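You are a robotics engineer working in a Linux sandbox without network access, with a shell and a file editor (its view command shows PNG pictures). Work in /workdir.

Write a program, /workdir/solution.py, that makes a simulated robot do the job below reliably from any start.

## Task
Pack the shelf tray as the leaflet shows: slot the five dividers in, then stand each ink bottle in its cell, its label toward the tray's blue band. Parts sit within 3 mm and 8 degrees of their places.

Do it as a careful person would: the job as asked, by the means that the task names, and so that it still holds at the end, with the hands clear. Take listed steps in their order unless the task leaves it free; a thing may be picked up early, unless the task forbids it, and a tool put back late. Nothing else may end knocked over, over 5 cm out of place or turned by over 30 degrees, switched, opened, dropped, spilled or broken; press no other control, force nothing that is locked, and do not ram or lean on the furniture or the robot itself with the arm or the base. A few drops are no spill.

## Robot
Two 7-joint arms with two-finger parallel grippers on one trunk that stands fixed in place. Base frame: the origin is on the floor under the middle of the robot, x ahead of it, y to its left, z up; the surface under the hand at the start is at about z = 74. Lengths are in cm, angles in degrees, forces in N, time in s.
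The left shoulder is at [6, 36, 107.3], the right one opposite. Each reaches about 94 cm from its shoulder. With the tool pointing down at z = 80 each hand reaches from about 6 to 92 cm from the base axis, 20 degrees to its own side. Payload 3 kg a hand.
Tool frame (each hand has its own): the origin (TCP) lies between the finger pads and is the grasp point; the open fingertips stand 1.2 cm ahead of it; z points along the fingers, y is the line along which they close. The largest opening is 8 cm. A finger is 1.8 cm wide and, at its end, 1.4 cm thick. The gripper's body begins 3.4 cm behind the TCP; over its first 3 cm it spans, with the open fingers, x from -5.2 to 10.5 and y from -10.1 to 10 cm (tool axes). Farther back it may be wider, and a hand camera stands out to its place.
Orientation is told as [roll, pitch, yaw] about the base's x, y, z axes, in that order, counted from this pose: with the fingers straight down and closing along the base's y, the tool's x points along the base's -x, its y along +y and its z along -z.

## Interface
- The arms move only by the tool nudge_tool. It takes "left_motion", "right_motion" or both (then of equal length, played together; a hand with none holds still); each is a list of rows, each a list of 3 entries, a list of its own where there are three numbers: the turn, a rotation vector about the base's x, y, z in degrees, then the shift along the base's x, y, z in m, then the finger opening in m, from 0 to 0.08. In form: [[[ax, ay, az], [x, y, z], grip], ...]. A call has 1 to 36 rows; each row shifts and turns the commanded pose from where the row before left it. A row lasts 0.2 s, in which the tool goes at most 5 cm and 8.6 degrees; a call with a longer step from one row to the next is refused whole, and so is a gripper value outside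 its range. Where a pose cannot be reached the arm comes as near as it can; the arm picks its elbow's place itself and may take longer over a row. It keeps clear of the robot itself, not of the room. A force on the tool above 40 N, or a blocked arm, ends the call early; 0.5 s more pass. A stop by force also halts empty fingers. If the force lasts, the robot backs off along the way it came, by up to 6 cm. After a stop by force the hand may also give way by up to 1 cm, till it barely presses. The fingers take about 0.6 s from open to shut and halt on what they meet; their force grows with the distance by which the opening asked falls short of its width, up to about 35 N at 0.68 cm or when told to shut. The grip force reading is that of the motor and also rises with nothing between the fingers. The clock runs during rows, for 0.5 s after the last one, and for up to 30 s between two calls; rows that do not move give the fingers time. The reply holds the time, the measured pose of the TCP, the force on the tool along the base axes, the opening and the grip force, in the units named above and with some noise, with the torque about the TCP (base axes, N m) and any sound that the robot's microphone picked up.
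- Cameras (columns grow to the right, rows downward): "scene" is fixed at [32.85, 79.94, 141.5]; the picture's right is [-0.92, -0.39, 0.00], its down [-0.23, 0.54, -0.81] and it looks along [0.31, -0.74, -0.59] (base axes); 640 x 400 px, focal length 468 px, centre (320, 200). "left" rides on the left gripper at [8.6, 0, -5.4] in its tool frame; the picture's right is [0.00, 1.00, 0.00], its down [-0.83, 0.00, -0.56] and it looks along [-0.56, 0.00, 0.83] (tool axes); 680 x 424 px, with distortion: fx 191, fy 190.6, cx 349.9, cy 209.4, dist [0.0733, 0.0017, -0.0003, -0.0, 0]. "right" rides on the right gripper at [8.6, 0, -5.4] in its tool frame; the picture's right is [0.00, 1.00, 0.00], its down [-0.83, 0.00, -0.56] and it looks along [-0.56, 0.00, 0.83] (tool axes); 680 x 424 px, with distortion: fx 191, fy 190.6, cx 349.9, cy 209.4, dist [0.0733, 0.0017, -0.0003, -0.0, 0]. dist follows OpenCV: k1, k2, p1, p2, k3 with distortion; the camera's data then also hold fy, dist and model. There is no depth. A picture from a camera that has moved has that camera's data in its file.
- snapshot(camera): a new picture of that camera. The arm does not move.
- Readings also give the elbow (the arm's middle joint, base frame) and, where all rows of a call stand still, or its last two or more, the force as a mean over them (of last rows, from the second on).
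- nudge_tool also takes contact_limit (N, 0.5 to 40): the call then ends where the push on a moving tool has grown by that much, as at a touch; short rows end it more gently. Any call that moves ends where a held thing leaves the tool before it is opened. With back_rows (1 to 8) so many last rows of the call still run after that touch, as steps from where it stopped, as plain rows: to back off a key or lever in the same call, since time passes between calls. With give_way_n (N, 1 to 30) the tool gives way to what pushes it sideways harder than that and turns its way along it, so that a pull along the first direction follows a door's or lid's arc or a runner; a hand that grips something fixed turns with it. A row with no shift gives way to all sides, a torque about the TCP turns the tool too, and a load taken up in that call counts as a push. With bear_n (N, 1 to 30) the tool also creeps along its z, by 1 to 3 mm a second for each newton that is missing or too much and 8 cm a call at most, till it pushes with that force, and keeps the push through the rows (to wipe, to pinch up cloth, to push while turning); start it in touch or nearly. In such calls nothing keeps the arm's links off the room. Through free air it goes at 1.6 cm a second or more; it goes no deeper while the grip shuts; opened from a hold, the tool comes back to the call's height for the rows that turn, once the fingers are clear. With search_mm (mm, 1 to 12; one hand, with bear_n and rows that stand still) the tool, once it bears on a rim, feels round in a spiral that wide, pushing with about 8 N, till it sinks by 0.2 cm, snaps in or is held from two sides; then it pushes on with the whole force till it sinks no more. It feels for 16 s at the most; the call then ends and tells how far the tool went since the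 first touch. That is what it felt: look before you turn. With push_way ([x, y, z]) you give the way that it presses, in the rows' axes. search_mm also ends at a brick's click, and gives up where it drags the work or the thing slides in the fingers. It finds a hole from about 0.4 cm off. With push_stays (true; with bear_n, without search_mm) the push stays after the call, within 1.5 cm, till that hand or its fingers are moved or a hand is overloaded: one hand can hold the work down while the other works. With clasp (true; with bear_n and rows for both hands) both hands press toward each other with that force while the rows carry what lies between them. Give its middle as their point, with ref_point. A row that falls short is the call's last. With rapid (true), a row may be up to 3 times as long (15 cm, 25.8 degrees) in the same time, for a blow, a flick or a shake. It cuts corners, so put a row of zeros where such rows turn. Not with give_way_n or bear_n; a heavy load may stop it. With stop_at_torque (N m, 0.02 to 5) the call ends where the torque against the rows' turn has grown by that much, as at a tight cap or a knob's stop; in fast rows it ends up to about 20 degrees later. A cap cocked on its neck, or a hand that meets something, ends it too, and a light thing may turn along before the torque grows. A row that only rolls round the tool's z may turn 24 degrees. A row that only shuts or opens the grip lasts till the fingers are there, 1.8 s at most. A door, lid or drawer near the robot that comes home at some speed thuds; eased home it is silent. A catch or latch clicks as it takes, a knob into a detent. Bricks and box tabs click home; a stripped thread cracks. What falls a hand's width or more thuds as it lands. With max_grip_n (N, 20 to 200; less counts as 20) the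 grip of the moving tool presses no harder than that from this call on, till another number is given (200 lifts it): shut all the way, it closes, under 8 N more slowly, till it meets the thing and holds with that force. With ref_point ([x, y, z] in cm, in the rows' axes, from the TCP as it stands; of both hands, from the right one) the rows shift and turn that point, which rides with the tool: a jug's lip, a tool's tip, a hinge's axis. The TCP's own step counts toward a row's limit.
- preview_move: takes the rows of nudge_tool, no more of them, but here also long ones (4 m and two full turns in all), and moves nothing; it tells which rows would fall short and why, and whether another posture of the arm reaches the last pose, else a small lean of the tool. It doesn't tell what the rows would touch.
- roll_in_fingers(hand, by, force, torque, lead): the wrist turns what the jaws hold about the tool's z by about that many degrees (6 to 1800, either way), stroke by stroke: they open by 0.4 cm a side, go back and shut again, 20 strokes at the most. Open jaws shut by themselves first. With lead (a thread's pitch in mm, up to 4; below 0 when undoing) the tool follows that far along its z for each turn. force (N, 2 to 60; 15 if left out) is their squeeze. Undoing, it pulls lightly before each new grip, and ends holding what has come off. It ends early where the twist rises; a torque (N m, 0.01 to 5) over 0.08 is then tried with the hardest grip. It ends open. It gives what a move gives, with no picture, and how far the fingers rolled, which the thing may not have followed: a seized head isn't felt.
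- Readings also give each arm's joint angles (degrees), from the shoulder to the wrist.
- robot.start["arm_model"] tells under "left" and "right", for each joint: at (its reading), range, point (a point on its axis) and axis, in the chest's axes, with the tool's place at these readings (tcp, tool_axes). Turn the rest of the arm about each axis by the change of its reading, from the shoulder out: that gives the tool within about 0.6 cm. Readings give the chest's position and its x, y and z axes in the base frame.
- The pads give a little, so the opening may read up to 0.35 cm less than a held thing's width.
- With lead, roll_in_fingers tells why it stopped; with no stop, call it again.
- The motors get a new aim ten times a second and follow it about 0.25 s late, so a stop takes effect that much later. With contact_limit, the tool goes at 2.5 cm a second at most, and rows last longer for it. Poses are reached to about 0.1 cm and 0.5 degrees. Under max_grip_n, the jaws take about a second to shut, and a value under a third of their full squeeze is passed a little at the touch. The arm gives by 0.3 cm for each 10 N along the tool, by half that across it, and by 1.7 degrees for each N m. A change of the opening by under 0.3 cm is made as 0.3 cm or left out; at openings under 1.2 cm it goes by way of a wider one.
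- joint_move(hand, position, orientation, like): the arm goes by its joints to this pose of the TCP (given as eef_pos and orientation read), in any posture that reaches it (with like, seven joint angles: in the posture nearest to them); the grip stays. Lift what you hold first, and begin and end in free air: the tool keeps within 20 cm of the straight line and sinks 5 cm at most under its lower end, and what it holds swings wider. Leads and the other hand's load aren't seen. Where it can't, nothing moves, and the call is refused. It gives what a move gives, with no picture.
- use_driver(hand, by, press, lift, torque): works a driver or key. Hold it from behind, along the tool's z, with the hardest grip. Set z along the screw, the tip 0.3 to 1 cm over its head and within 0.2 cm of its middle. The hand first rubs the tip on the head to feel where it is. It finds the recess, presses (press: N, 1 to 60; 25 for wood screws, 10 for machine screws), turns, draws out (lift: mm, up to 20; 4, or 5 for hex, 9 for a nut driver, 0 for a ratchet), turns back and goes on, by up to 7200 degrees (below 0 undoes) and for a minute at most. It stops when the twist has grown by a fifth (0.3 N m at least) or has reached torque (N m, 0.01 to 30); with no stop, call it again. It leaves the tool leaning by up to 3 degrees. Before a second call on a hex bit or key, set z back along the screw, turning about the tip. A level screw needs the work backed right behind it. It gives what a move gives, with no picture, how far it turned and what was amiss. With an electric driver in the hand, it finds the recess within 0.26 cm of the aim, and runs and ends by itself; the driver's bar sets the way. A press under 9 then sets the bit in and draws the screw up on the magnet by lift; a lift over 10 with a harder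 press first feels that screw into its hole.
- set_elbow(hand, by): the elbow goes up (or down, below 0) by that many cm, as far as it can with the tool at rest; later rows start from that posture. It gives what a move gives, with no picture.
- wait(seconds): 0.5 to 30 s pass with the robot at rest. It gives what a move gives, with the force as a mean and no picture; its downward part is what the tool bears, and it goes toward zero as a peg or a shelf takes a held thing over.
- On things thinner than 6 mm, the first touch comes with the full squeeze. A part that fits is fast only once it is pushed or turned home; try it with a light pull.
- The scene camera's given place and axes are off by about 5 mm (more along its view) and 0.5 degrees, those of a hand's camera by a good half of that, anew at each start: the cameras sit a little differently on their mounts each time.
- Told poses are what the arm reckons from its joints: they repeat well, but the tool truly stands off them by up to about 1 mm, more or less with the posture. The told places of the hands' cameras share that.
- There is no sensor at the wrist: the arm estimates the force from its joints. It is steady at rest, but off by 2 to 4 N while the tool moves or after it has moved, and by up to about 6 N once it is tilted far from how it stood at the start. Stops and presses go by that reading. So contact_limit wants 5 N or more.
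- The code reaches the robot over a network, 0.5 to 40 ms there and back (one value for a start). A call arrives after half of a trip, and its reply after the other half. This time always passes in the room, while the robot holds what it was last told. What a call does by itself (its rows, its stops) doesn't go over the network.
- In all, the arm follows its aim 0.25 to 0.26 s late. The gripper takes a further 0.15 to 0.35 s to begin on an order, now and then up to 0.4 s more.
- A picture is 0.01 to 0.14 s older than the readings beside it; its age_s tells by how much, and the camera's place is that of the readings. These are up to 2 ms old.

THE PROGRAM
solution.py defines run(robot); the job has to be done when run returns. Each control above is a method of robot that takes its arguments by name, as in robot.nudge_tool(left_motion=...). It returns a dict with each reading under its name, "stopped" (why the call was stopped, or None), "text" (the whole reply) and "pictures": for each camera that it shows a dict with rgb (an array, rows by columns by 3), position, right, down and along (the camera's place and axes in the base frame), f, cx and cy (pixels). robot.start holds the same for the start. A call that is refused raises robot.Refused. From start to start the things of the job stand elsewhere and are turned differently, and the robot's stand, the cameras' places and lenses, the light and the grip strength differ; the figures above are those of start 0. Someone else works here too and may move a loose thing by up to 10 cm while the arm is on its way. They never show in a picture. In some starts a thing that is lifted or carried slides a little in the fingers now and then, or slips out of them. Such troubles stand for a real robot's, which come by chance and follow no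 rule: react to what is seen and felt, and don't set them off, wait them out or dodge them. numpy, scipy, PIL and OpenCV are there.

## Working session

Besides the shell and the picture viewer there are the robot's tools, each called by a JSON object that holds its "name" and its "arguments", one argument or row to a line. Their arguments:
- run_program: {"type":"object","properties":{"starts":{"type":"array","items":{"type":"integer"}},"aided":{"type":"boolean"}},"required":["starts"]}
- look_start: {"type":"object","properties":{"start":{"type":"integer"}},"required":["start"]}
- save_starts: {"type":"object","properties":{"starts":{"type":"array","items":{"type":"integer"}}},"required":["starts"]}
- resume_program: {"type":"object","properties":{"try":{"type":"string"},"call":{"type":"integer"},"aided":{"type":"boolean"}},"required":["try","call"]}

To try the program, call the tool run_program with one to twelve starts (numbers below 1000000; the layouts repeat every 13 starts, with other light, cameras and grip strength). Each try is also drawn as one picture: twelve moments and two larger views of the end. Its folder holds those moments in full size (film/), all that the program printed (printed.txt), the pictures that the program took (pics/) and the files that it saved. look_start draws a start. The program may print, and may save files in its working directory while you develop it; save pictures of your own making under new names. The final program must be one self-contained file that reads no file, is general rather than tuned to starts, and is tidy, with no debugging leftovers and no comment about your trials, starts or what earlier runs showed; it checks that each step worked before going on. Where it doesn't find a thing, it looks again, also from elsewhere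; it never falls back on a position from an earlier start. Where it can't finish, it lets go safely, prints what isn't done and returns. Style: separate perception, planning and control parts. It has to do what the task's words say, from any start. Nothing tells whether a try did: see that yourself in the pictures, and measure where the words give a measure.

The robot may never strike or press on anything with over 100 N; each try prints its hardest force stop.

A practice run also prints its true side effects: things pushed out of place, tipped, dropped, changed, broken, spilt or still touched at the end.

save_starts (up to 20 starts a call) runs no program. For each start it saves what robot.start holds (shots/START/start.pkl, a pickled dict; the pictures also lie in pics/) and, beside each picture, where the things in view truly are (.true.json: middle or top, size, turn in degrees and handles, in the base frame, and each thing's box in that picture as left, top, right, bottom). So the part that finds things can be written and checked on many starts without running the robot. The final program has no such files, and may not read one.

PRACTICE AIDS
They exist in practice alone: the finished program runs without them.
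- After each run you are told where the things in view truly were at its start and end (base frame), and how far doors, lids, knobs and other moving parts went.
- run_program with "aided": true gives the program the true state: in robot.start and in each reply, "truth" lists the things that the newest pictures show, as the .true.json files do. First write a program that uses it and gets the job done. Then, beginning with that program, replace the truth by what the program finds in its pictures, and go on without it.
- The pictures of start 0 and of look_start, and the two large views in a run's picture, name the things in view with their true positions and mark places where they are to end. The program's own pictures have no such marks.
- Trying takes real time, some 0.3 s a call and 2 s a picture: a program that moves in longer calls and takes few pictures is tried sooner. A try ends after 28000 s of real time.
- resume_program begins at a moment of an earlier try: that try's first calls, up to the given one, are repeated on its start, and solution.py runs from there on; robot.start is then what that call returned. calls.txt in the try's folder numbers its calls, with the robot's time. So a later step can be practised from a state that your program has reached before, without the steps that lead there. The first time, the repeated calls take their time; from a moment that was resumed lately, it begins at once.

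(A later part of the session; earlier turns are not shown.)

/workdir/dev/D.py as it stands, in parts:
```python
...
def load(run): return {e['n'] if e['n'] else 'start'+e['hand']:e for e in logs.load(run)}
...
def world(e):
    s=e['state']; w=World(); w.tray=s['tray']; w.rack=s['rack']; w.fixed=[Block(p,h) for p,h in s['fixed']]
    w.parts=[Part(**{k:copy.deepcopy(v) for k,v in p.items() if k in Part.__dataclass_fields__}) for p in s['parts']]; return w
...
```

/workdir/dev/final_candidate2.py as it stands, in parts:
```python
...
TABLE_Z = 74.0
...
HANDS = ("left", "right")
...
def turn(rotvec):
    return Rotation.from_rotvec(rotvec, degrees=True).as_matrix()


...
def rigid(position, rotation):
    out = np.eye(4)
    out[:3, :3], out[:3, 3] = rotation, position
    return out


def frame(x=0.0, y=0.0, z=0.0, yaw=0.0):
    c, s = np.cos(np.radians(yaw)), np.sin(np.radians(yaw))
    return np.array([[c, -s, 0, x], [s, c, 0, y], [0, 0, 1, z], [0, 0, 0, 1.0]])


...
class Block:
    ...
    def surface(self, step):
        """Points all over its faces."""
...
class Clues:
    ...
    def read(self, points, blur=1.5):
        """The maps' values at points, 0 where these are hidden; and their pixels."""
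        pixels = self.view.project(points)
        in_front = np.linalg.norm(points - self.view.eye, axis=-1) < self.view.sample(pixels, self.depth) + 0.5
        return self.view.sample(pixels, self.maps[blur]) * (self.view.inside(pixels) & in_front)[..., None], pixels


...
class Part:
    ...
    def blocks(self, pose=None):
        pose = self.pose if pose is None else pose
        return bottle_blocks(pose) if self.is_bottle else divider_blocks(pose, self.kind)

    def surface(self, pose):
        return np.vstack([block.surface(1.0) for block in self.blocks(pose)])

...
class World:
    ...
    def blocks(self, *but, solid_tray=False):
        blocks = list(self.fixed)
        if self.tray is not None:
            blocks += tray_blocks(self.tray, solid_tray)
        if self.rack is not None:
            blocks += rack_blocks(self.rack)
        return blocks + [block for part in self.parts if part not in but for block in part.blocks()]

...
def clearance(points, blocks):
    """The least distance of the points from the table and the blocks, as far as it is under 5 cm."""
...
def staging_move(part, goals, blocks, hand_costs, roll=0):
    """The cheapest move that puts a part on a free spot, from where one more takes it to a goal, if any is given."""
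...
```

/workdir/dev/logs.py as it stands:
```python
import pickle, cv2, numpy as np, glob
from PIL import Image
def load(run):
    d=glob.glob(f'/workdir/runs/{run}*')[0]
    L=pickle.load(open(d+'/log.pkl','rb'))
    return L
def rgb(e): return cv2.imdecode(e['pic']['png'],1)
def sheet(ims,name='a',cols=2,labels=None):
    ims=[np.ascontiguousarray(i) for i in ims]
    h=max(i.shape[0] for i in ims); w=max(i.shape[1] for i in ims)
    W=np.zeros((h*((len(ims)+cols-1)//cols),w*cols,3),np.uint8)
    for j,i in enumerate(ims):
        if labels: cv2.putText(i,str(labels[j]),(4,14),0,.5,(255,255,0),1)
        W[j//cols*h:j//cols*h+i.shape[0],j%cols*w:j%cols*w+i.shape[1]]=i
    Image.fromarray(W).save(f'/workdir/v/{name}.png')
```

```bash
cd /workdir && ls runs/041_start224 runs/041_start224/film | head -30; cat > dev/m41.py <<'EOF'
import numpy as np
# start: tray x y yaw | long | 4 short | 10 bottles (red, red, orange, ... purple), as reported at the end
D={
220:"47.8 3.1 122|47.9 3.1 -58|51.8 -3.3 -148|49.2 1.0 -148|46.6 5.2 -148|43.9 9.4 -148|55.3 -4.2 121|51.1 -6.8 122|48.4 -2.5 122|52.8 0.1 122|45.9 1.8 121|50.0 4.4 122|47.4 8.7 122|43.2 5.9 123|44.8 12.8 121|40.6 10.3 121",
221:"59.0 4.9 -83|59.0 4.9 -83|58.1 12.4 7|58.7 7.4 7|59.3 2.4 7|59.9 -2.6 7|60.4 15.1 -84|55.3 14.6 -84|56.0 9.8 -83|60.9 10.3 -83|56.5 4.7 -84|61.6 5.2 -83|62.1 0.2 -83|57.1 -0.3 -83|62.7 -4.7 -84|57.7 -5.3 -82",
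222:"68.4 4.5 -170|68.4 4.5 9|75.9 5.8 -81|70.9 4.9 -81|66.0 4.1 -81|61.1 3.3 -81|77.9 8.7 -170|78.8 3.7 -173|73.1 7.9 -170|73.8 2.9 -170|68.1 7.0 -170|69.0 2.1 -170|63.9 1.3 -169|63.1 6.1 -171|59.0 0.4 -171|58.1 5.3 -170",
223:"53.0 9.5 -9|53.1 9.5 -9|45.6 10.7 -99|50.6 9.9 -99|55.5 9.1 -99|60.4 8.3 -99|43.6 13.5 -10|42.8 8.5 -9|47.8 7.8 -9|48.5 12.7 -9|53.6 11.8 -9|52.7 6.9 -9|58.4 11.1 -9|57.7 6.2 -11|62.5 5.4 -9|63.3 10.4 -9",
224:"75.8 5.1 -90|75.8 5.1 -90|75.8 12.6 0|75.8 7.6 0|75.8 2.6 0|75.9 -2.4 0|73.3 15.1 -90|78.3 15.2 -89|73.2 10.3 -90|78.3 10.2 -90|73.3 5.1 -90|78.2 5.3 -89|78.4 0.0 -90|73.3 0.0 -90|78.3 -4.7 -89|73.4 -4.9 -89",
225:"55.8 13.2 99|55.8 13.3 -81|57.0 5.9 9|56.2 10.8 9|55.4 15.7 9|54.5 20.7 9|59.8 3.8 104|54.9 2.9 100|59.1 8.6 100|54.2 7.9 99|53.4 12.9 99|58.3 13.8 99|52.6 17.8 101|57.5 18.6 101|56.5 23.5 100|51.8 22.7 99",
226:"75.0 -0.4 -175|75.0 -0.4 5|77.5 -0.2 -85|72.6 -0.6 -85|67.5 -1.1 -85|82.5 0.2 -85|85.2 -2.0 -173|84.7 2.9 -175|79.8 2.5 -175|80.3 -2.5 -176|74.9 2.0 -176|75.4 -2.9 -175|70.3 -3.4 -174|69.9 1.6 -174|65.2 -3.8 -175|64.9 1.4 -176",
227:"50.2 9.8 -18|50.2 9.8 -18|43.0 12.1 -108|47.8 10.5 -108|52.6 9.0 -108|57.4 7.5 -108|40.0 10.5 -18|41.5 15.2 -17|44.7 8.8 -17|46.2 13.7 -18|51.0 12.0 -18|49.5 7.4 -18|55.7 10.7 -18|54.3 5.8 -18|59.0 4.4 -19|60.5 9.1 -18",
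228:"60.9 5.2 -85|60.9 5.1 -85|60.2 12.6 5|60.7 7.7 5|61.1 2.7 5|61.6 -2.3 5|62.5 15.4 -85|57.6 15.0 -86|62.9 10.5 -85|58.0 9.9 -86|58.3 4.9 -86|63.3 5.4 -85|58.8 0.0 -85|63.8 0.4 -86|64.2 -4.7 -84|59.2 -4.9 -84",
229:"60.3 7.6 -155|60.3 7.6 -155|67.1 10.8 -65|62.6 8.7 -65|58.0 6.6 -65|53.5 4.4 -65|70.3 9.6 -156|68.3 14.2 -155|65.9 7.5 -153|63.9 12.0 -155|61.4 5.3 -154|59.2 9.9 -155|54.6 7.7 -154|56.7 3.2 -154|50.2 5.6 -156|52.4 0.9 -155",
230:"57.3 5.7 175|57.3 5.7 -5|64.8 5.1 -95|59.9 5.5 -95|54.9 5.9 -95|49.8 6.4 -95|67.1 2.3 174|67.6 7.2 175|62.2 2.7 175|62.6 7.7 175|57.7 8.1 175|57.3 3.2 174|52.3 3.6 175|52.7 8.6 175|47.7 9.2 175|47.0 4.1 175",
231:"54.0 7.9 69|54.0 7.9 -111|51.4 0.9 -20|53.2 5.6 -21|54.9 10.3 -21|56.6 15.0 -21|48.2 -0.6 69|53.0 -2.2 70|50.0 4.2 70|54.7 2.4 70|51.7 8.9 70|56.2 7.1 71|53.4 13.5 69|58.0 11.6 70|59.9 16.3 70|55.3 18.1 70"}
for s,t in D.items():
    r=np.array([[float(v) for v in q.split()] for q in t.split('|')]); a=np.radians(r[0,2])
    p=(r[1:,:2]-r[0,:2])@np.array([[np.cos(a),-np.sin(a)],[np.sin(a),np.cos(a)]]); dy=r[1:,2]-r[0,2]
    g=[(0,0)]+[(min((-7.5,-2.5,2.5,7.5),key=lambda x:abs(x-q[0])),0) for q in p[1:5]]+[(-10+5*(k//2),2.5*np.sign(q[1])) for k,q in enumerate(p[5:])]
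    ang=[abs((dy[0]+90)%180-90)]+[abs(d%180-90) for d in dy[1:5]]+[abs((d+180)%360-180) for d in dy[5:]]
    print(s,len(set(g)),'places; worst %.2f cm %.0f deg'%(np.linalg.norm(p-g,axis=1).max(),max(ang)))
EOF
python dev/m41.py
```

```text
runs/041_start224:
calls.txt
film
film.png
pics
printed.txt
solution.py

runs/041_start224/film:
00_0s.png
01_25s.png
02_46s.png
03_86s.png
04_119s.png
05_153s.png
06_183s.png
07_231s.png
08_299s.png
09_371s.png
10_442s.png
11_537s.png
220 15 places; worst 0.25 cm 1 deg
221 15 places; worst 0.26 cm 1 deg
222 15 places; worst 0.22 cm 3 deg
223 15 places; worst 0.27 cm 2 deg
224 15 places; worst 0.22 cm 1 deg
225 15 places; worst 0.21 cm 5 deg
226 15 places; worst 0.20 cm 2 deg
227 15 places; worst 0.18 cm 1 deg
228 15 places; worst 0.17 cm 1 deg
229 15 places; worst 0.23 cm 2 deg
230 15 places; worst 0.22 cm 1 deg
231 15 places; worst 0.28 cm 2 deg
```

View /workdir/runs/041_start224/film.png

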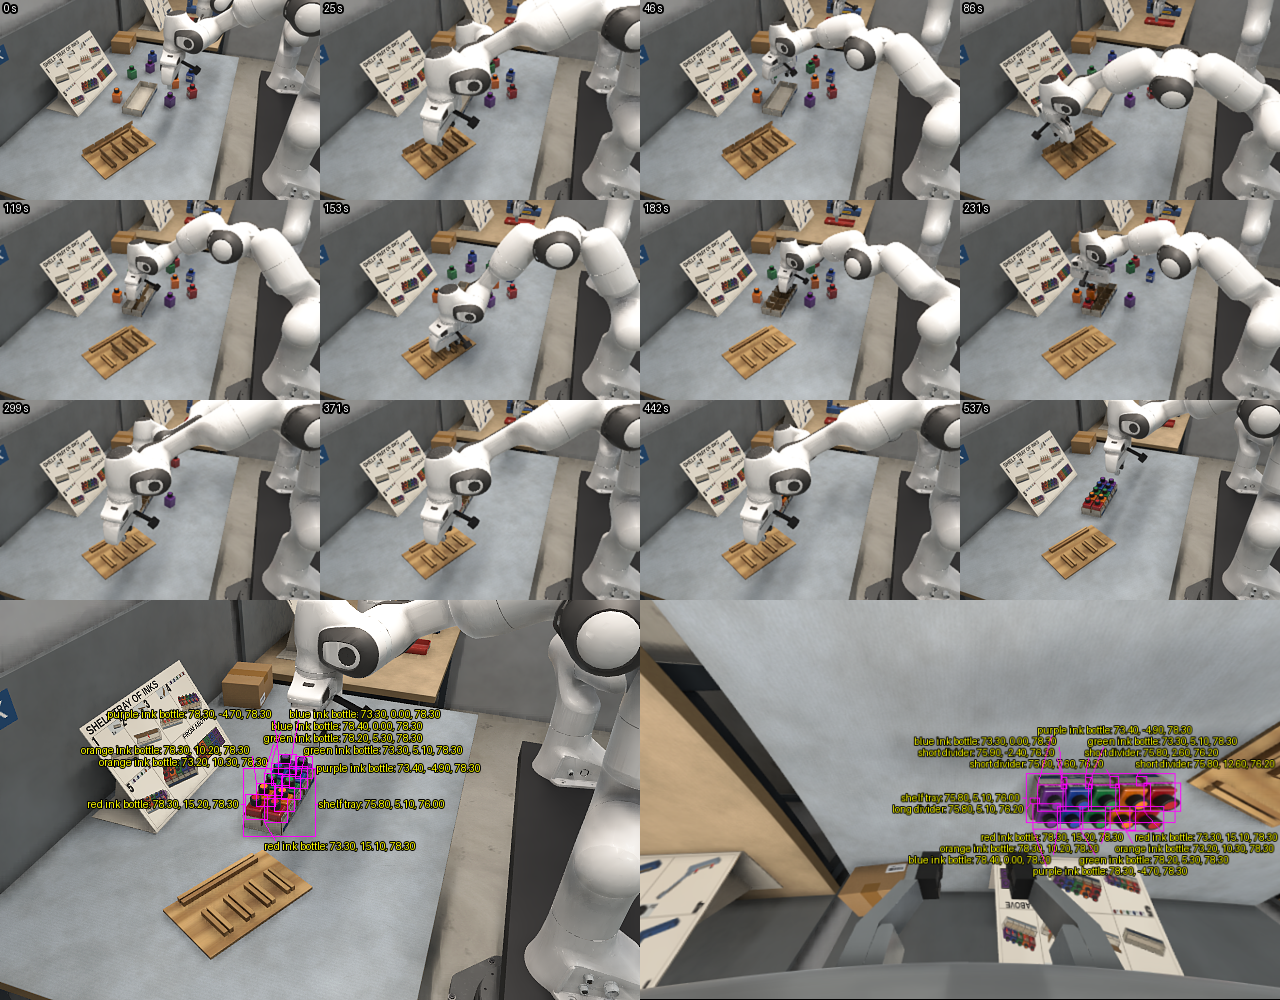

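```bash
cd /workdir && cat > dev/mc3.py <<'EOF'
exec(open('/workdir/dev/D.py').read())
from multiprocessing import Pool
RUNS=sorted(glob.glob('/workdir/runs/031_*'))[:12]
def job(d):
    L=pickle.load(open(d+'/log.pkl','rb'))
    e=next(e for e in L if e.get('state') and sum(p['place'] is not None for p in e['state']['parts'])==5)
    w=world(e); rng=np.random.default_rng(1); out=[]; hc={k:0 for k in HANDS}
    for part in [p for p in w.parts if p.is_bottle][:5]:
        home=part.pose; blocks=w.blocks(part)
        for _ in range(6):
            s=rng.uniform(0.2,0.9); xy=home[:2,3]*(1-s)+w.tray[:2,3]*s+rng.normal(0,3,2)
            pose=frame(*xy,TABLE_Z,rng.uniform(0,360))@rigid([-3.9,0,2.2],turn([0,90,0]))
            if clearance(part.surface(pose)+[0,0,0.3],w.blocks(part,solid_tray=True))<0.05: continue
            part.pose=pose; part.tried=[]
            m=staging_move(part,[],blocks,hc,0)
            out.append(None if m is None else round(float(np.hypot(*m.grasp[:2,3])),1))
        part.pose=home
    return out
if __name__=='__main__':
    with Pool(4) as p: R=sum(p.map(job,RUNS),[])
    import collections; print(collections.Counter(R))
EOF
python dev/mc3.py
```

```text
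Counter({None: 78, 0.0: 29, 0.5: 1})
```

{"name": "run_program", "arguments": {
  "starts": [232,233,234,235,236,237,238,239,240,241,242,243]
}}

```text
start 232: the program ran to its end; ended at 551 s after 287 calls; force stops 0; side effects: none; picture: runs/042_start232/film.png
truly, at the start (base frame, cm): shelf tray middle [65.0, 8.8, 76.0], turned 3.0 degrees; long divider middle [76.3, 32.4, 76.6], turned -114.0 degrees; short divider middle [70.8, 43.2, 76.6], turned -24.0 degrees; short divider middle [68.5, 38.2, 76.6], turned -24.0 degrees; short divider middle [66.2, 33.2, 76.6], turned -24.0 degrees; short divider middle [63.9, 28.2, 76.6], turned -24.0 degrees; red ink bottle middle [72.2, -22.3, 77.9], turned -81.0 degrees; red ink bottle middle [49.6, -13.3, 77.9], turned -57.0 degrees; orange ink bottle middle [45.3, 5.0, 77.9], turned 155.0 degrees; orange ink bottle middle [73.1, -11.5, 77.9], turned 110.0 degrees; green ink bottle middle [84.1, 12.5, 77.9], turned -133.0 degrees; green ink bottle middle [67.1, -37.0, 77.9], turned -3.0 degrees; blue ink bottle middle [85.2, -23.6, 77.9], turned 107.0 degrees; blue ink bottle middle [61.2, -5.1, 77.9], turned -140.0 degrees; purple ink bottle middle [82.7, -7.9, 77.9], turned 138.0 degrees; purple ink bottle middle [50.2, -30.5, 77.9], turned 121.0 degrees
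truly, at the end (base frame, cm): shelf tray middle [65.2, 8.7, 76.0], turned 3.0 degrees; long divider middle [65.2, 8.7, 76.2], turned 3.0 degrees; short divider middle [57.7, 8.3, 76.2], turned -87.0 degrees; short divider middle [62.7, 8.5, 76.2], turned -87.0 degrees; short divider middle [67.7, 8.8, 76.2], turned -87.0 degrees; short divider middle [72.7, 9.0, 76.2], turned -87.0 degrees; red ink bottle middle [55.3, 5.6, 78.3], turned 2.0 degrees; red ink bottle middle [55.2, 10.7, 78.3], turned 2.0 degrees; orange ink bottle middle [60.4, 5.9, 78.3], turned 2.0 degrees; orange ink bottle middle [60.1, 11.0, 78.3], turned 4.0 degrees; green ink bottle middle [65.4, 6.1, 78.3], turned 3.0 degrees; green ink bottle middle [65.2, 11.2, 78.3], turned 3.0 degrees; blue ink bottle middle [70.4, 6.4, 78.3], turned 3.0 degrees; blue ink bottle middle [70.1, 11.4, 78.3], turned 3.0 degrees; purple ink bottle middle [75.4, 6.6, 78.3], turned 3.0 degrees; purple ink bottle middle [75.0, 11.6, 78.3], turned 4.0 degrees
Setback: the purple bottle is not where it was.
The tray is packed.

start 233: the program ran to its end; ended at 979 s after 447 calls; force stops 0; side effects: none; picture: runs/042_start233/film.png
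truly, at the start (base frame, cm): shelf tray middle [48.0, 3.2, 76.0], turned 122.0 degrees; long divider middle [63.1, 32.1, 76.6], turned -100.0 degrees; short divider middle [55.1, 41.1, 76.6], turned -10.0 degrees; short divider middle [54.1, 35.7, 76.6], turned -10.0 degrees; short divider middle [53.1, 30.3, 76.6], turned -10.0 degrees; short divider middle [52.1, 24.9, 76.6], turned -10.0 degrees; red ink bottle middle [75.5, -20.0, 77.9], turned 59.0 degrees; red ink bottle middle [53.3, -18.7, 77.9], turned -180.0 degrees; orange ink bottle middle [72.6, -7.8, 77.9], turned 108.0 degrees; orange ink bottle middle [84.3, -29.1, 77.9], turned 98.0 degrees; green ink bottle middle [72.9, 0.1, 77.9], turned 77.0 degrees; green ink bottle middle [61.6, -31.7, 77.9], turned -91.0 degrees; blue ink bottle middle [68.9, 8.0, 77.9], turned -76.0 degrees; blue ink bottle middle [64.0, -20.1, 77.9], turned 173.0 degrees; purple ink bottle middle [91.3, -19.3, 77.9], turned -165.0 degrees; purple ink bottle middle [66.1, -39.4, 77.9], turned 104.0 degrees
truly, at the end (base frame, cm): shelf tray middle [47.5, 3.2, 76.0], turned 122.0 degrees; long divider middle [47.5, 3.2, 76.2], turned -58.0 degrees; short divider middle [43.5, 9.6, 76.2], turned -148.0 degrees; short divider middle [51.4, -3.2, 76.2], turned -148.0 degrees; short divider middle [48.8, 1.1, 76.2], turned -148.0 degrees; short divider middle [46.2, 5.3, 76.2], turned -148.0 degrees; red ink bottle middle [54.9, -4.0, 78.3], turned 122.0 degrees; red ink bottle middle [50.6, -6.6, 78.3], turned 125.0 degrees; orange ink bottle middle [52.4, 0.2, 78.3], turned 122.0 degrees; orange ink bottle middle [48.0, -2.4, 78.3], turned 121.0 degrees; green ink bottle middle [45.4, 1.9, 78.3], turned 120.0 degrees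; green ink bottle middle [49.8, 4.5, 78.3], turned 122.0 degrees; blue ink bottle middle [47.0, 8.9, 78.3], turned 122.0 degrees; blue ink bottle middle [42.8, 6.1, 78.3], turned 123.0 degrees; purple ink bottle middle [44.3, 13.0, 78.3], turned 121.0 degrees; purple ink bottle middle [40.2, 10.3, 78.3], turned 122.0 degrees
Setback: the short divider slipped out of the fingers.
Setback: the short divider is not where it was.
Setback: the short divider is not where it was.
Setback: the short divider is not where it was.
Going on without one place: no short part is in sight.
Setback: the short divider is not where it was.
Setback: the orange bottle slipped out of the fingers.
The tray is packed.

start 234: the program ran to its end; ended at 490 s after 262 calls; force stops 0; side effects: none; picture: runs/042_start234/film.png
truly, at the start (base frame, cm): shelf tray middle [59.3, 4.1, 76.0], turned -83.0 degrees; long divider middle [78.9, 36.9, 76.6], turned -72.0 degrees; short divider middle [67.6, 41.2, 76.6], turned 18.0 degrees; short divider middle [69.2, 35.9, 76.6], turned 18.0 degrees; short divider middle [70.9, 30.7, 76.6], turned 18.0 degrees; short divider middle [72.6, 25.4, 76.6], turned 18.0 degrees; red ink bottle middle [75.2, -21.6, 77.9], turned -103.0 degrees; red ink bottle middle [62.4, -16.4, 77.9], turned -10.0 degrees; orange ink bottle middle [75.8, 9.6, 77.9], turned 108.0 degrees; orange ink bottle middle [60.9, -24.7, 77.9], turned -79.0 degrees; green ink bottle middle [73.2, -13.3, 77.9], turned -37.0 degrees; green ink bottle middle [57.0, -38.9, 77.9], turned -81.0 degrees; blue ink bottle middle [83.8, -25.7, 77.9], turned -29.0 degrees; blue ink bottle middle [40.6, -25.6, 77.9], turned 84.0 degrees; purple ink bottle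 middle [70.5, -29.4, 77.9], turned -99.0 degrees; purple ink bottle middle [43.2, -0.4, 77.9], turned -149.0 degrees
truly, at the end (base frame, cm): shelf tray middle [59.3, 5.0, 76.0], turned -84.0 degrees; long divider middle [59.3, 5.0, 76.2], turned -84.0 degrees; short divider middle [58.5, 12.5, 76.2], turned 6.0 degrees; short divider middle [59.0, 7.5, 76.2], turned 6.0 degrees; short divider middle [59.5, 2.6, 76.2], turned 6.0 degrees; short divider middle [60.0, -2.4, 76.2], turned 6.0 degrees; red ink bottle middle [60.7, 15.2, 78.3], turned -84.0 degrees; red ink bottle middle [55.7, 14.7, 78.3], turned -85.0 degrees; orange ink bottle middle [56.3, 9.9, 78.3], turned -84.0 degrees; orange ink bottle middle [61.2, 10.3, 78.3], turned -84.0 degrees; green ink bottle middle [56.8, 4.7, 78.3], turned -84.0 degrees; green ink bottle middle [61.8, 5.2, 78.3], turned -84.0 degrees; blue ink bottle middle [62.3, 0.3, 78.3], turned -84.0 degrees; blue ink bottle middle [57.3, -0.1, 78.3], turned -82.0 degrees; purple ink bottle middle [62.9, -4.7, 78.3], turned -85.0 degrees; purple ink bottle middle [57.9, -5.0, 78.3], turned -84.0 degrees
The tray is packed.

start 235: the program ran to its end; ended at 639 s after 333 calls; force stops 0; side effects: none; picture: runs/042_start235/film.png
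truly, at the start (base frame, cm): shelf tray middle [68.1, 4.5, 76.0], turned -171.0 degrees; long divider middle [72.6, 26.7, 76.6], turned -113.0 degrees; short divider middle [66.8, 37.3, 76.6], turned -23.0 degrees; short divider middle [64.7, 32.3, 76.6], turned -23.0 degrees; short divider middle [62.5, 27.2, 76.6], turned -23.0 degrees; short divider middle [60.4, 22.1, 76.6], turned -23.0 degrees; red ink bottle middle [82.0, -21.1, 77.9], turned 5.0 degrees; red ink bottle middle [69.2, -38.8, 77.9], turned 120.0 degrees; orange ink bottle middle [55.7, -23.2, 77.9], turned -92.0 degrees; orange ink bottle middle [67.5, -18.4, 77.9], turned -103.0 degrees; green ink bottle middle [40.9, -18.1, 77.9], turned 19.0 degrees; green ink bottle middle [50.1, -51.3, 77.9], turned 56.0 degrees; blue ink bottle middle [54.1, -13.4, 77.9], turned -177.0 degrees; blue ink bottle middle [78.1, -10.0, 77.9], turned 154.0 degrees; purple ink bottle middle [58.2, -49.6, 77.9], turned 95.0 degrees; purple ink bottle middle [93.4, -32.3, 77.9], turned -62.0 degrees
truly, at the end (base frame, cm): shelf tray middle [68.3, 4.3, 76.0], turned -169.0 degrees; long divider middle [68.3, 4.3, 76.2], turned 11.0 degrees; short divider middle [75.7, 5.7, 76.2], turned -79.0 degrees; short divider middle [70.8, 4.8, 76.2], turned -79.0 degrees; short divider middle [65.9, 3.8, 76.2], turned -79.0 degrees; short divider middle [60.9, 2.9, 76.2], turned -79.0 degrees; red ink bottle middle [77.7, 8.6, 78.3], turned -169.0 degrees; red ink bottle middle [78.6, 3.8, 78.3], turned -169.0 degrees; orange ink bottle middle [72.8, 7.7, 78.3], turned -169.0 degrees; orange ink bottle middle [73.7, 2.8, 78.3], turned -169.0 degrees; green ink bottle middle [67.7, 6.8, 78.3], turned -168.0 degrees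; green ink bottle middle [68.9, 1.9, 78.3], turned -169.0 degrees; blue ink bottle middle [63.8, 0.8, 78.3], turned -168.0 degrees; blue ink bottle middle [62.9, 5.8, 78.3], turned -165.0 degrees; purple ink bottle middle [59.0, 0.0, 78.3], turned -169.0 degrees; purple ink bottle middle [57.9, 4.8, 78.3], turned -169.0 degrees
Setback: the green bottle slipped out of the fingers.
The tray is packed.

start 236: the program ran to its end; ended at 529 s after 284 calls; force stops 0; side effects: none; picture: runs/042_start236/film.png
truly, at the start (base frame, cm): shelf tray middle [52.9, 9.7, 76.0], turned -9.0 degrees; long divider middle [67.4, 39.1, 76.6], turned -61.0 degrees; short divider middle [55.5, 41.0, 76.6], turned 29.0 degrees; short divider middle [58.2, 36.2, 76.6], turned 29.0 degrees; short divider middle [60.8, 31.4, 76.6], turned 29.0 degrees; short divider middle [63.5, 26.6, 76.6], turned 29.0 degrees; red ink bottle middle [50.3, -17.2, 77.9], turned -163.0 degrees; red ink bottle middle [90.8, -31.2, 77.9], turned 56.0 degrees; orange ink bottle middle [82.6, -10.8, 77.9], turned -41.0 degrees; orange ink bottle middle [67.5, -27.0, 77.9], turned 52.0 degrees; green ink bottle middle [74.5, 2.4, 77.9], turned -162.0 degrees; green ink bottle middle [82.9, -22.1, 77.9], turned -30.0 degrees; blue ink bottle middle [68.0, -5.5, 77.9], turned -64.0 degrees; blue ink bottle middle [41.4, -34.7, 77.9], turned 84.0 degrees; purple ink bottle middle [46.1, -8.0, 77.9], turned -2.0 degrees; purple ink bottle middle [73.6, -17.5, 77.9], turned -105.0 degrees
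truly, at the end (base frame, cm): shelf tray middle [53.0, 9.6, 76.0], turned -9.0 degrees; long divider middle [53.0, 9.6, 76.2], turned -9.0 degrees; short divider middle [45.6, 10.7, 76.2], turned -99.0 degrees; short divider middle [50.5, 10.0, 76.2], turned -99.0 degrees; short divider middle [55.5, 9.2, 76.2], turned -99.0 degrees; short divider middle [60.4, 8.5, 76.2], turned -99.0 degrees; red ink bottle middle [43.6, 13.6, 78.3], turned -9.0 degrees; red ink bottle middle [42.9, 8.7, 78.3], turned -10.0 degrees; orange ink bottle middle [48.4, 12.9, 78.3], turned -9.0 degrees; orange ink bottle middle [47.7, 7.8, 78.3], turned -10.0 degrees; green ink bottle middle [53.5, 12.2, 78.3], turned -8.0 degrees; green ink bottle middle [52.7, 7.1, 78.3], turned -8.0 degrees; blue ink bottle middle [58.5, 11.3, 78.3], turned -8.0 degrees; blue ink bottle middle [57.5, 6.3, 78.3], turned -9.0 degrees; purple ink bottle middle [62.5, 5.6, 78.3], turned -8.0 degrees; purple ink bottle middle [63.3, 10.7, 78.3], turned -8.0 degrees
Setback: the fingers did not get the orange bottle.
The tray is packed.

start 237: the program ran to its end; ended at 519 s after 280 calls; force stops 0; side effects: none; picture: runs/042_start237/film.png
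truly, at the start (base frame, cm): shelf tray middle [75.8, 4.7, 76.0], turned -89.0 degrees; long divider middle [77.7, 37.3, 76.6], turned -117.0 degrees; short divider middle [72.6, 48.3, 76.6], turned -27.0 degrees; short divider middle [70.1, 43.4, 76.6], turned -27.0 degrees; short divider middle [67.6, 38.5, 76.6], turned -27.0 degrees; short divider middle [65.1, 33.6, 76.6], turned -27.0 degrees; red ink bottle middle [68.9, -36.8, 77.9], turned -27.0 degrees; red ink bottle middle [51.3, -7.6, 77.9], turned 131.0 degrees; orange ink bottle middle [87.4, 8.9, 77.9], turned -84.0 degrees; orange ink bottle middle [62.6, -13.8, 77.9], turned 27.0 degrees; green ink bottle middle [89.2, -15.0, 77.9], turned 61.0 degrees; green ink bottle middle [69.6, -28.8, 77.9], turned 56.0 degrees; blue ink bottle middle [55.7, -23.1, 77.9], turned 173.0 degrees; blue ink bottle middle [84.5, -37.8, 77.9], turned 62.0 degrees; purple ink bottle middle [60.3, 3.6, 77.9], turned 65.0 degrees; purple ink bottle middle [81.6, -25.4, 77.9], turned 65.0 degrees
truly, at the end (base frame, cm): shelf tray middle [75.5, 4.8, 76.0], turned -89.0 degrees; long divider middle [75.4, 4.8, 76.2], turned -89.0 degrees; short divider middle [75.3, 12.3, 76.2], turned 1.0 degrees; short divider middle [75.4, 7.3, 76.2], turned 1.0 degrees; short divider middle [75.4, 2.3, 76.2], turned 1.0 degrees; short divider middle [75.5, -2.7, 76.2], turned 1.0 degrees; red ink bottle middle [72.8, 14.8, 78.3], turned -90.0 degrees; red ink bottle middle [77.7, 14.9, 78.3], turned -88.0 degrees; orange ink bottle middle [72.8, 9.8, 78.3], turned -90.0 degrees; orange ink bottle middle [77.9, 9.9, 78.3], turned -89.0 degrees; green ink bottle middle [72.8, 4.8, 78.3], turned -89.0 degrees; green ink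 bottle middle [77.8, 4.9, 78.3], turned -88.0 degrees; blue ink bottle middle [78.0, -0.1, 78.3], turned -89.0 degrees; blue ink bottle middle [73.0, -0.2, 78.3], turned -89.0 degrees; purple ink bottle middle [78.1, -5.1, 78.3], turned -88.0 degrees; purple ink bottle middle [73.1, -5.2, 78.3], turned -89.0 degrees
Setback: the long divider slipped out of the fingers just over its place.
Setback: the green bottle slipped out of the fingers.
The tray is packed.

start 238: the program ran to its end; ended at 578 s after 325 calls; force stops 0; side effects: none; picture: runs/042_start238/film.png
truly, at the start (base frame, cm): shelf tray middle [55.5, 13.1, 76.0], turned 99.0 degrees; long divider middle [83.2, 49.0, 76.6], turned -61.0 degrees; short divider middle [71.3, 51.0, 76.6], turned 29.0 degrees; short divider middle [73.9, 46.2, 76.6], turned 29.0 degrees; short divider middle [76.6, 41.4, 76.6], turned 29.0 degrees; short divider middle [79.2, 36.6, 76.6], turned 29.0 degrees; red ink bottle middle [88.8, -14.5, 77.9], turned 160.0 degrees; red ink bottle middle [81.2, -5.7, 77.9], turned -3.0 degrees; orange ink bottle middle [73.7, 25.8, 77.9], turned 3.0 degrees; orange ink bottle middle [58.9, -15.2, 77.9], turned 97.0 degrees; green ink bottle middle [84.5, 20.7, 77.9], turned 145.0 degrees; green ink bottle middle [72.0, -19.7, 77.9], turned -171.0 degrees; blue ink bottle middle [77.1, 8.8, 77.9], turned -179.0 degrees; blue ink bottle middle [69.1, -30.8, 77.9], turned 63.0 degrees; purple ink bottle middle [81.3, -13.8, 77.9], turned 143.0 degrees; purple ink bottle middle [60.9, -7.1, 77.9], turned 72.0 degrees
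truly, at the end (base frame, cm): shelf tray middle [55.6, 13.1, 76.0], turned 98.0 degrees; long divider middle [55.6, 13.1, 76.2], turned -82.0 degrees; short divider middle [56.7, 5.7, 76.2], turned 9.0 degrees; short divider middle [56.0, 10.6, 76.2], turned 8.0 degrees; short divider middle [55.3, 15.6, 76.2], turned 8.0 degrees; short divider middle [54.5, 20.5, 76.2], turned 9.0 degrees; red ink bottle middle [59.5, 3.6, 78.3], turned 102.0 degrees; red ink bottle middle [54.7, 2.8, 78.3], turned 99.0 degrees; orange ink bottle middle [53.9, 7.8, 78.3], turned 99.0 degrees; orange ink bottle middle [58.9, 8.6, 78.3], turned 99.0 degrees; green ink bottle middle [53.2, 12.7, 78.3], turned 99.0 degrees; green ink bottle middle [58.0, 13.5, 78.3], turned 99.0 degrees; blue ink bottle middle [52.4, 17.7, 78.3], turned 99.0 degrees; blue ink bottle middle [57.4, 18.4, 78.3], turned 99.0 degrees; purple ink bottle middle [56.6, 23.4, 78.3], turned 99.0 degrees; purple ink bottle middle [51.8, 22.6, 78.3], turned 98.0 degrees
Setback: the red bottle slipped out of the fingers.
Setback: the orange bottle slipped out of the fingers.
Setback: the purple bottle is not where it was.
The tray is packed.

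start 239: the program ran to its end; ended at 559 s after 294 calls; force stops 0; side effects: none; picture: runs/042_start239/film.png
truly, at the start (base frame, cm): shelf tray middle [75.0, -0.2, 76.0], turned -176.0 degrees; long divider middle [84.2, 31.1, 76.6], turned -100.0 degrees; short divider middle [76.2, 40.2, 76.6], turned -10.0 degrees; short divider middle [75.2, 34.8, 76.6], turned -10.0 degrees; short divider middle [74.2, 29.4, 76.6], turned -10.0 degrees; short divider middle [73.3, 24.0, 76.6], turned -10.0 degrees; red ink bottle middle [80.2, -35.3, 77.9], turned -89.0 degrees; red ink bottle middle [91.5, -28.5, 77.9], turned 138.0 degrees; orange ink bottle middle [75.6, -14.6, 77.9], turned -39.0 degrees; orange ink bottle middle [60.5, -11.8, 77.9], turned -90.0 degrees; green ink bottle middle [52.7, -16.6, 77.9], turned 95.0 degrees; green ink bottle middle [45.1, -23.8, 77.9], turned 61.0 degrees; blue ink bottle middle [54.6, -0.7, 77.9], turned -143.0 degrees; blue ink bottle middle [84.3, -45.2, 77.9], turned 139.0 degrees; purple ink bottle middle [81.2, -24.9, 77.9], turned -126.0 degrees; purple ink bottle middle [51.0, -38.5, 77.9], turned -1.0 degrees
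truly, at the end (base frame, cm): shelf tray middle [73.1, 0.7, 76.0], turned -177.0 degrees; long divider middle [73.2, 0.7, 76.2], turned 3.0 degrees; short divider middle [80.6, 1.2, 76.2], turned -87.0 degrees; short divider middle [75.7, 0.9, 76.2], turned -87.0 degrees; short divider middle [70.6, 0.6, 76.2], turned -87.0 degrees; short divider middle [65.6, 0.3, 76.2], turned -87.0 degrees; red ink bottle middle [83.3, -1.1, 78.3], turned -176.0 degrees; red ink bottle middle [83.1, 3.8, 78.3], turned -178.0 degrees; orange ink bottle middle [78.0, 3.6, 78.3], turned -176.0 degrees; orange ink bottle middle [78.4, -1.4, 78.3], turned -177.0 degrees; green ink bottle middle [73.1, 3.2, 78.3], turned -176.0 degrees; green ink bottle middle [73.4, -1.7, 78.3], turned -177.0 degrees; blue ink bottle middle [68.3, -2.1, 78.3], turned -177.0 degrees; blue ink bottle middle [68.0, 2.8, 78.3], turned -177.0 degrees; purple ink bottle middle [63.3, -2.4, 78.3], turned -175.0 degrees; purple ink bottle middle [63.0, 2.7, 78.3], turned -176.0 degrees
The tray is packed.

start 240: the program ran to its end; ended at 535 s after 279 calls; force stops 0; side effects: none; picture: runs/042_start240/film.png
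truly, at the start (base frame, cm): shelf tray middle [50.0, 10.0, 76.0], turned -17.0 degrees; long divider middle [73.0, 33.1, 76.6], turned -115.0 degrees; short divider middle [67.6, 43.9, 76.6], turned -25.0 degrees; short divider middle [65.3, 38.9, 76.6], turned -25.0 degrees; short divider middle [62.9, 34.0, 76.6], turned -25.0 degrees; short divider middle [60.5, 29.0, 76.6], turned -25.0 degrees; red ink bottle middle [85.3, -28.3, 77.9], turned 148.0 degrees; red ink bottle middle [75.3, -34.2, 77.9], turned -36.0 degrees; orange ink bottle middle [81.7, 7.6, 77.9], turned -124.0 degrees; orange ink bottle middle [66.3, -3.7, 77.9], turned 108.0 degrees; green ink bottle middle [72.5, -11.5, 77.9], turned -97.0 degrees; green ink bottle middle [63.0, -27.1, 77.9], turned -25.0 degrees; blue ink bottle middle [57.5, -14.1, 77.9], turned 103.0 degrees; blue ink bottle middle [81.0, -10.5, 77.9], turned -47.0 degrees; purple ink bottle middle [71.2, 12.1, 77.9], turned 108.0 degrees; purple ink bottle middle [54.5, -3.4, 77.9], turned 134.0 degrees
truly, at the end (base frame, cm): shelf tray middle [49.9, 9.8, 76.0], turned -18.0 degrees; long divider middle [49.9, 9.7, 76.2], turned -18.0 degrees; short divider middle [42.7, 12.1, 76.2], turned -108.0 degrees; short divider middle [47.5, 10.5, 76.2], turned -108.0 degrees; short divider middle [52.2, 9.0, 76.2], turned -108.0 degrees; short divider middle [57.0, 7.4, 76.2], turned -108.0 degrees; red ink bottle middle [39.6, 10.4, 78.3], turned -18.0 degrees; red ink bottle middle [41.1, 15.2, 78.3], turned -18.0 degrees; orange ink bottle middle [44.3, 8.9, 78.3], turned -19.0 degrees; orange ink bottle middle [45.9, 13.7, 78.3], turned -18.0 degrees; green ink bottle middle [50.7, 12.0, 78.3], turned -18.0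 degrees; green ink bottle middle [49.0, 7.4, 78.3], turned -18.0 degrees; blue ink bottle middle [55.4, 10.6, 78.3], turned -18.0 degrees; blue ink bottle middle [53.8, 5.8, 78.3], turned -18.0 degrees; purple ink bottle middle [58.6, 4.2, 78.3], turned -18.0 degrees; purple ink bottle middle [60.1, 9.0, 78.3], turned -18.0 degrees
The tray is packed.

start 241: the program ran to its end; ended at 542 s after 295 calls; force stops 0; side effects: none; picture: runs/042_start241/film.png
truly, at the start (base frame, cm): shelf tray middle [60.8, 5.1, 76.0], turned -85.0 degrees; long divider middle [63.7, 42.7, 76.6], turned -59.0 degrees; short divider middle [51.7, 44.2, 76.6], turned 31.0 degrees; short divider middle [54.6, 39.5, 76.6], turned 31.0 degrees; short divider middle [57.4, 34.8, 76.6], turned 31.0 degrees; short divider middle [60.3, 30.1, 76.6], turned 31.0 degrees; red ink bottle middle [73.8, -15.8, 77.9], turned 15.0 degrees; red ink bottle middle [79.9, 4.6, 77.9], turned -111.0 degrees; orange ink bottle middle [49.3, 5.3, 77.9], turned -156.0 degrees; orange ink bottle middle [45.7, -7.0, 77.9], turned 161.0 degrees; green ink bottle middle [61.0, -14.3, 77.9], turned 164.0 degrees; green ink bottle middle [62.0, -21.5, 77.9], turned -70.0 degrees; blue ink bottle middle [80.4, -24.2, 77.9], turned 93.0 degrees; blue ink bottle middle [47.8, -41.7, 77.9], turned -59.0 degrees; purple ink bottle middle [80.9, -40.2, 77.9], turned -32.0 degrees; purple ink bottle middle [72.7, -24.1, 77.9], turned 55.0 degrees
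truly, at the end (base frame, cm): shelf tray middle [60.5, 5.5, 76.0], turned -85.0 degrees; long divider middle [60.5, 5.6, 76.2], turned -85.0 degrees; short divider middle [59.9, 13.0, 76.2], turned 5.0 degrees; short divider middle [60.2, 8.0, 76.2], turned 5.0 degrees; short divider middle [60.7, 3.0, 76.2], turned -175.0 degrees; short divider middle [61.1, -1.9, 76.2], turned 5.0 degrees; red ink bottle middle [62.1, 15.8, 78.3], turned -85.0 degrees; red ink bottle middle [57.1, 15.4, 78.3], turned -86.0 degrees; orange ink bottle middle [62.6, 10.8, 78.3], turned -85.0 degrees; orange ink bottle middle [57.6, 10.4, 78.3], turned -86.0 degrees; green ink bottle middle [57.9, 5.4, 78.3], turned -85.0 degrees; green ink bottle middle [63.0, 5.7, 78.3], turned -84.0 degrees; blue ink bottle middle [58.5, 0.4, 78.3], turned -85.0 degrees; blue ink bottle middle [63.4, 0.7, 78.3], turned -85.0 degrees; purple ink bottle middle [63.8, -4.2, 78.3], turned -84.0 degrees; purple ink bottle middle [58.8, -4.6, 78.3], turned -84.0 degrees
Setback: the blue bottle slipped out of the fingers.
The tray is packed.

start 242: the program ran to its end; ended at 494 s after 266 calls; force stops 0; side effects: none; picture: runs/042_start242/film.png
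truly, at the start (base frame, cm): shelf tray middle [60.3, 7.2, 76.0], turned -154.0 degrees; long divider middle [78.0, 39.7, 76.6], turned -114.0 degrees; short divider middle [72.4, 50.5, 76.6], turned -24.0 degrees; short divider middle [70.1, 45.4, 76.6], turned -24.0 degrees; short divider middle [67.9, 40.4, 76.6], turned -24.0 degrees; short divider middle [65.6, 35.4, 76.6], turned -24.0 degrees; red ink bottle middle [74.2, 22.4, 77.9], turned -19.0 degrees; red ink bottle middle [71.7, -19.0, 77.9], turned 146.0 degrees; orange ink bottle middle [80.4, 5.3, 77.9], turned -170.0 degrees; orange ink bottle middle [77.3, -8.1, 77.9], turned 123.0 degrees; green ink bottle middle [86.5, -11.2, 77.9], turned -48.0 degrees; green ink bottle middle [89.8, -18.8, 77.9], turned -104.0 degrees; blue ink bottle middle [72.0, -27.3, 77.9], turned 137.0 degrees; blue ink bottle middle [76.0, -36.2, 77.9], turned -129.0 degrees; purple ink bottle middle [48.2, -8.1, 77.9], turned 15.0 degrees; purple ink bottle middle [66.2, -36.3, 77.9], turned -99.0 degrees
truly, at the end (base frame, cm): shelf tray middle [60.9, 7.4, 76.0], turned -155.0 degrees; long divider middle [60.9, 7.4, 76.2], turned -155.0 degrees; short divider middle [67.7, 10.6, 76.2], turned -65.0 degrees; short divider middle [63.2, 8.5, 76.2], turned -65.0 degrees; short divider middle [58.7, 6.4, 76.2], turned -65.0 degrees; short divider middle [54.1, 4.2, 76.2], turned -65.0 degrees; red ink bottle middle [69.0, 14.0, 78.3], turned -155.0 degrees; red ink bottle middle [71.0, 9.4, 78.3], turned -154.0 degrees; orange ink bottle middle [64.4, 11.9, 78.3], turned -154.0 degrees; orange ink bottle middle [66.5, 7.3, 78.3], turned -154.0 degrees; green ink bottle middle [62.0, 5.2, 78.3], turned -155.0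 degrees; green ink bottle middle [59.9, 9.6, 78.3], turned -155.0 degrees; blue ink bottle middle [55.4, 7.5, 78.3], turned -155.0 degrees; blue ink bottle middle [57.4, 3.0, 78.3], turned -155.0 degrees; purple ink bottle middle [50.7, 5.5, 78.3], turned -155.0 degrees; purple ink bottle middle [52.9, 0.8, 78.3], turned -154.0 degrees
The tray is packed.

start 243: the program ran to its end; ended at 523 s after 281 calls; force stops 0; side effects: none; picture: runs/042_start243/film.png
truly, at the start (base frame, cm): shelf tray middle [57.1, 5.7, 76.0], turned 175.0 degrees; long divider middle [70.5, 30.7, 76.6], turned -103.0 degrees; short divider middle [63.0, 40.2, 76.6], turned -13.0 degrees; short divider middle [61.7, 34.9, 76.6], turned -13.0 degrees; short divider middle [60.4, 29.5, 76.6], turned -13.0 degrees; short divider middle [59.2, 24.2, 76.6], turned -13.0 degrees; red ink bottle middle [45.7, -16.7, 77.9], turned 144.0 degrees; red ink bottle middle [60.9, -25.7, 77.9], turned 71.0 degrees; orange ink bottle middle [55.7, -12.4, 77.9], turned 81.0 degrees; orange ink bottle middle [78.1, -2.2, 77.9], turned -108.0 degrees; green ink bottle middle [68.2, -36.2, 77.9], turned 151.0 degrees; green ink bottle middle [79.1, -26.2, 77.9], turned 77.0 degrees; blue ink bottle middle [80.5, -18.5, 77.9], turned 138.0 degrees; blue ink bottle middle [90.2, -27.0, 77.9], turned 25.0 degrees; purple ink bottle middle [93.5, -38.7, 77.9], turned 41.0 degrees; purple ink bottle middle [78.7, -35.3, 77.9], turned -103.0 degrees
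truly, at the end (base frame, cm): shelf tray middle [57.6, 5.5, 76.0], turned 176.0 degrees; long divider middle [57.6, 5.5, 76.2], turned -4.0 degrees; short divider middle [65.1, 5.1, 76.2], turned -93.0 degrees; short divider middle [60.1, 5.3, 76.2], turned -94.0 degrees; short divider middle [55.1, 5.7, 76.2], turned -94.0 degrees; short divider middle [50.1, 6.0, 76.2], turned -94.0 degrees; red ink bottle middle [67.5, 2.4, 78.3], turned 176.0 degrees; red ink bottle middle [67.8, 7.4, 78.3], turned 177.0 degrees; orange ink bottle middle [62.5, 2.7, 78.3], turned 176.0 degrees; orange ink bottle middle [62.7, 7.7, 78.3], turned 177.0 degrees; green ink bottle middle [57.7, 8.0, 78.3], turned 177.0 degrees; green ink bottle middle [57.6, 3.0, 78.3], turned 176.0 degrees; blue ink bottle middle [52.6, 3.4, 78.3], turned 177.0 degrees; blue ink bottle middle [52.8, 8.4, 78.3], turned 176.0 degrees; purple ink bottle middle [47.9, 8.6, 78.3], turned 176.0 degrees; purple ink bottle middle [47.4, 3.7, 78.3], turned 176.0 degrees
The tray is packed.
```

```bash
cd /workdir && cat > dev/m42.py <<'EOF'
import numpy as np
D={
232:"65.2 8.7 3|65.2 8.7 3|57.7 8.3 -87|62.7 8.5 -87|67.7 8.8 -87|72.7 9.0 -87|55.3 5.6 2|55.2 10.7 2|60.4 5.9 2|60.1 11.0 4|65.4 6.1 3|65.2 11.2 3|70.4 6.4 3|70.1 11.4 3|75.4 6.6 3|75.0 11.6 4",
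233:"47.5 3.2 122|47.5 3.2 -58|43.5 9.6 -148|51.4 -3.2 -148|48.8 1.1 -148|46.2 5.3 -148|54.9 -4.0 122|50.6 -6.6 125|52.4 0.2 122|48.0 -2.4 121|45.4 1.9 120|49.8 4.5 122|47.0 8.9 122|42.8 6.1 123|44.3 13.0 121|40.2 10.3 122",
234:"59.3 5.0 -84|59.3 5.0 -84|58.5 12.5 6|59.0 7.5 6|59.5 2.6 6|60.0 -2.4 6|60.7 15.2 -84|55.7 14.7 -85|56.3 9.9 -84|61.2 10.3 -84|56.8 4.7 -84|61.8 5.2 -84|62.3 0.3 -84|57.3 -0.1 -82|62.9 -4.7 -85|57.9 -5.0 -84",
235:"68.3 4.3 -169|68.3 4.3 11|75.7 5.7 -79|70.8 4.8 -79|65.9 3.8 -79|60.9 2.9 -79|77.7 8.6 -169|78.6 3.8 -169|72.8 7.7 -169|73.7 2.8 -169|67.7 6.8 -168|68.9 1.9 -169|63.8 0.8 -168|62.9 5.8 -165|59.0 0.0 -169|57.9 4.8 -169",
236:"53.0 9.6 -9|53.0 9.6 -9|45.6 10.7 -99|50.5 10.0 -99|55.5 9.2 -99|60.4 8.5 -99|43.6 13.6 -9|42.9 8.7 -10|48.4 12.9 -9|47.7 7.8 -10|53.5 12.2 -8|52.7 7.1 -8|58.5 11.3 -8|57.5 6.3 -9|62.5 5.6 -8|63.3 10.7 -8",
237:"75.5 4.8 -89|75.4 4.8 -89|75.3 12.3 1|75.4 7.3 1|75.4 2.3 1|75.5 -2.7 1|72.8 14.8 -90|77.7 14.9 -88|72.8 9.8 -90|77.9 9.9 -89|72.8 4.8 -89|77.8 4.9 -88|78.0 -0.1 -89|73.0 -0.2 -89|78.1 -5.1 -88|73.1 -5.2 -89",
238:"55.6 13.1 98|55.6 13.1 -82|56.7 5.7 9|56.0 10.6 8|55.3 15.6 8|54.5 20.5 9|59.5 3.6 102|54.7 2.8 99|53.9 7.8 99|58.9 8.6 99|53.2 12.7 99|58.0 13.5 99|52.4 17.7 99|57.4 18.4 99|56.6 23.4 99|51.8 22.6 98",
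239:"73.1 0.7 -177|73.2 0.7 3|80.6 1.2 -87|75.7 0.9 -87|70.6 0.6 -87|65.6 0.3 -87|83.3 -1.1 -176|83.1 3.8 -178|78.0 3.6 -176|78.4 -1.4 -177|73.1 3.2 -176|73.4 -1.7 -177|68.3 -2.1 -177|68.0 2.8 -177|63.3 -2.4 -175|63.0 2.7 -176",
240:"49.9 9.8 -18|49.9 9.7 -18|42.7 12.1 -108|47.5 10.5 -108|52.2 9.0 -108|57.0 7.4 -108|39.6 10.4 -18|41.1 15.2 -18|44.3 8.9 -19|45.9 13.7 -18|50.7 12.0 -18|49.0 7.4 -18|55.4 10.6 -18|53.8 5.8 -18|58.6 4.2 -18|60.1 9.0 -18",
241:"60.5 5.5 -85|60.5 5.6 -85|59.9 13.0 5|60.2 8.0 5|60.7 3.0 -175|61.1 -1.9 5|62.1 15.8 -85|57.1 15.4 -86|62.6 10.8 -85|57.6 10.4 -86|57.9 5.4 -85|63.0 5.7 -84|58.5 0.4 -85|63.4 0.7 -85|63.8 -4.2 -84|58.8 -4.6 -84",
242:"60.9 7.4 -155|60.9 7.4 -155|67.7 10.6 -65|63.2 8.5 -65|58.7 6.4 -65|54.1 4.2 -65|69.0 14.0 -155|71.0 9.4 -154|64.4 11.9 -154|66.5 7.3 -154|62.0 5.2 -155|59.9 9.6 -155|55.4 7.5 -155|57.4 3.0 -155|50.7 5.5 -155|52.9 0.8 -154",
243:"57.6 5.5 176|57.6 5.5 -4|65.1 5.1 -93|60.1 5.3 -94|55.1 5.7 -94|50.1 6.0 -94|67.5 2.4 176|67.8 7.4 177|62.5 2.7 176|62.7 7.7 177|57.7 8.0 177|57.6 3.0 176|52.6 3.4 177|52.8 8.4 176|47.9 8.6 176|47.4 3.7 176"}
exec('for s,t'+open('dev/m41.py').read().split('for s,t')[1])
EOF
python dev/m42.py; md5sum solution.py runs/041_start220/solution.py runs/042_start243/solution.py; grep -c "slipped" runs/04[12]_*/printed.txt | grep -v ":0"
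```

```text
232 15 places; worst 0.15 cm 1 deg
233 15 places; worst 0.18 cm 3 deg
234 15 places; worst 0.21 cm 2 deg
235 15 places; worst 0.13 cm 4 deg
236 15 places; worst 0.20 cm 1 deg
237 15 places; worst 0.21 cm 1 deg
238 15 places; worst 0.19 cm 4 deg
239 15 places; worst 0.22 cm 2 deg
240 15 places; worst 0.18 cm 1 deg
241 15 places; worst 0.16 cm 1 deg
242 15 places; worst 0.14 cm 1 deg
243 15 places; worst 0.17 cm 1 deg
b7778208e2f5d92447cc5b0a37cbb9da  solution.py
b7778208e2f5d92447cc5b0a37cbb9da  runs/041_start220/solution.py
b7778208e2f5d92447cc5b0a37cbb9da  runs/042_start243/solution.py
runs/041_start224/printed.txt:1
runs/042_start233/printed.txt:2
runs/042_start235/printed.txt:1
runs/042_start237/printed.txt:2
runs/042_start238/printed.txt:2
runs/042_start241/printed.txt:1
```

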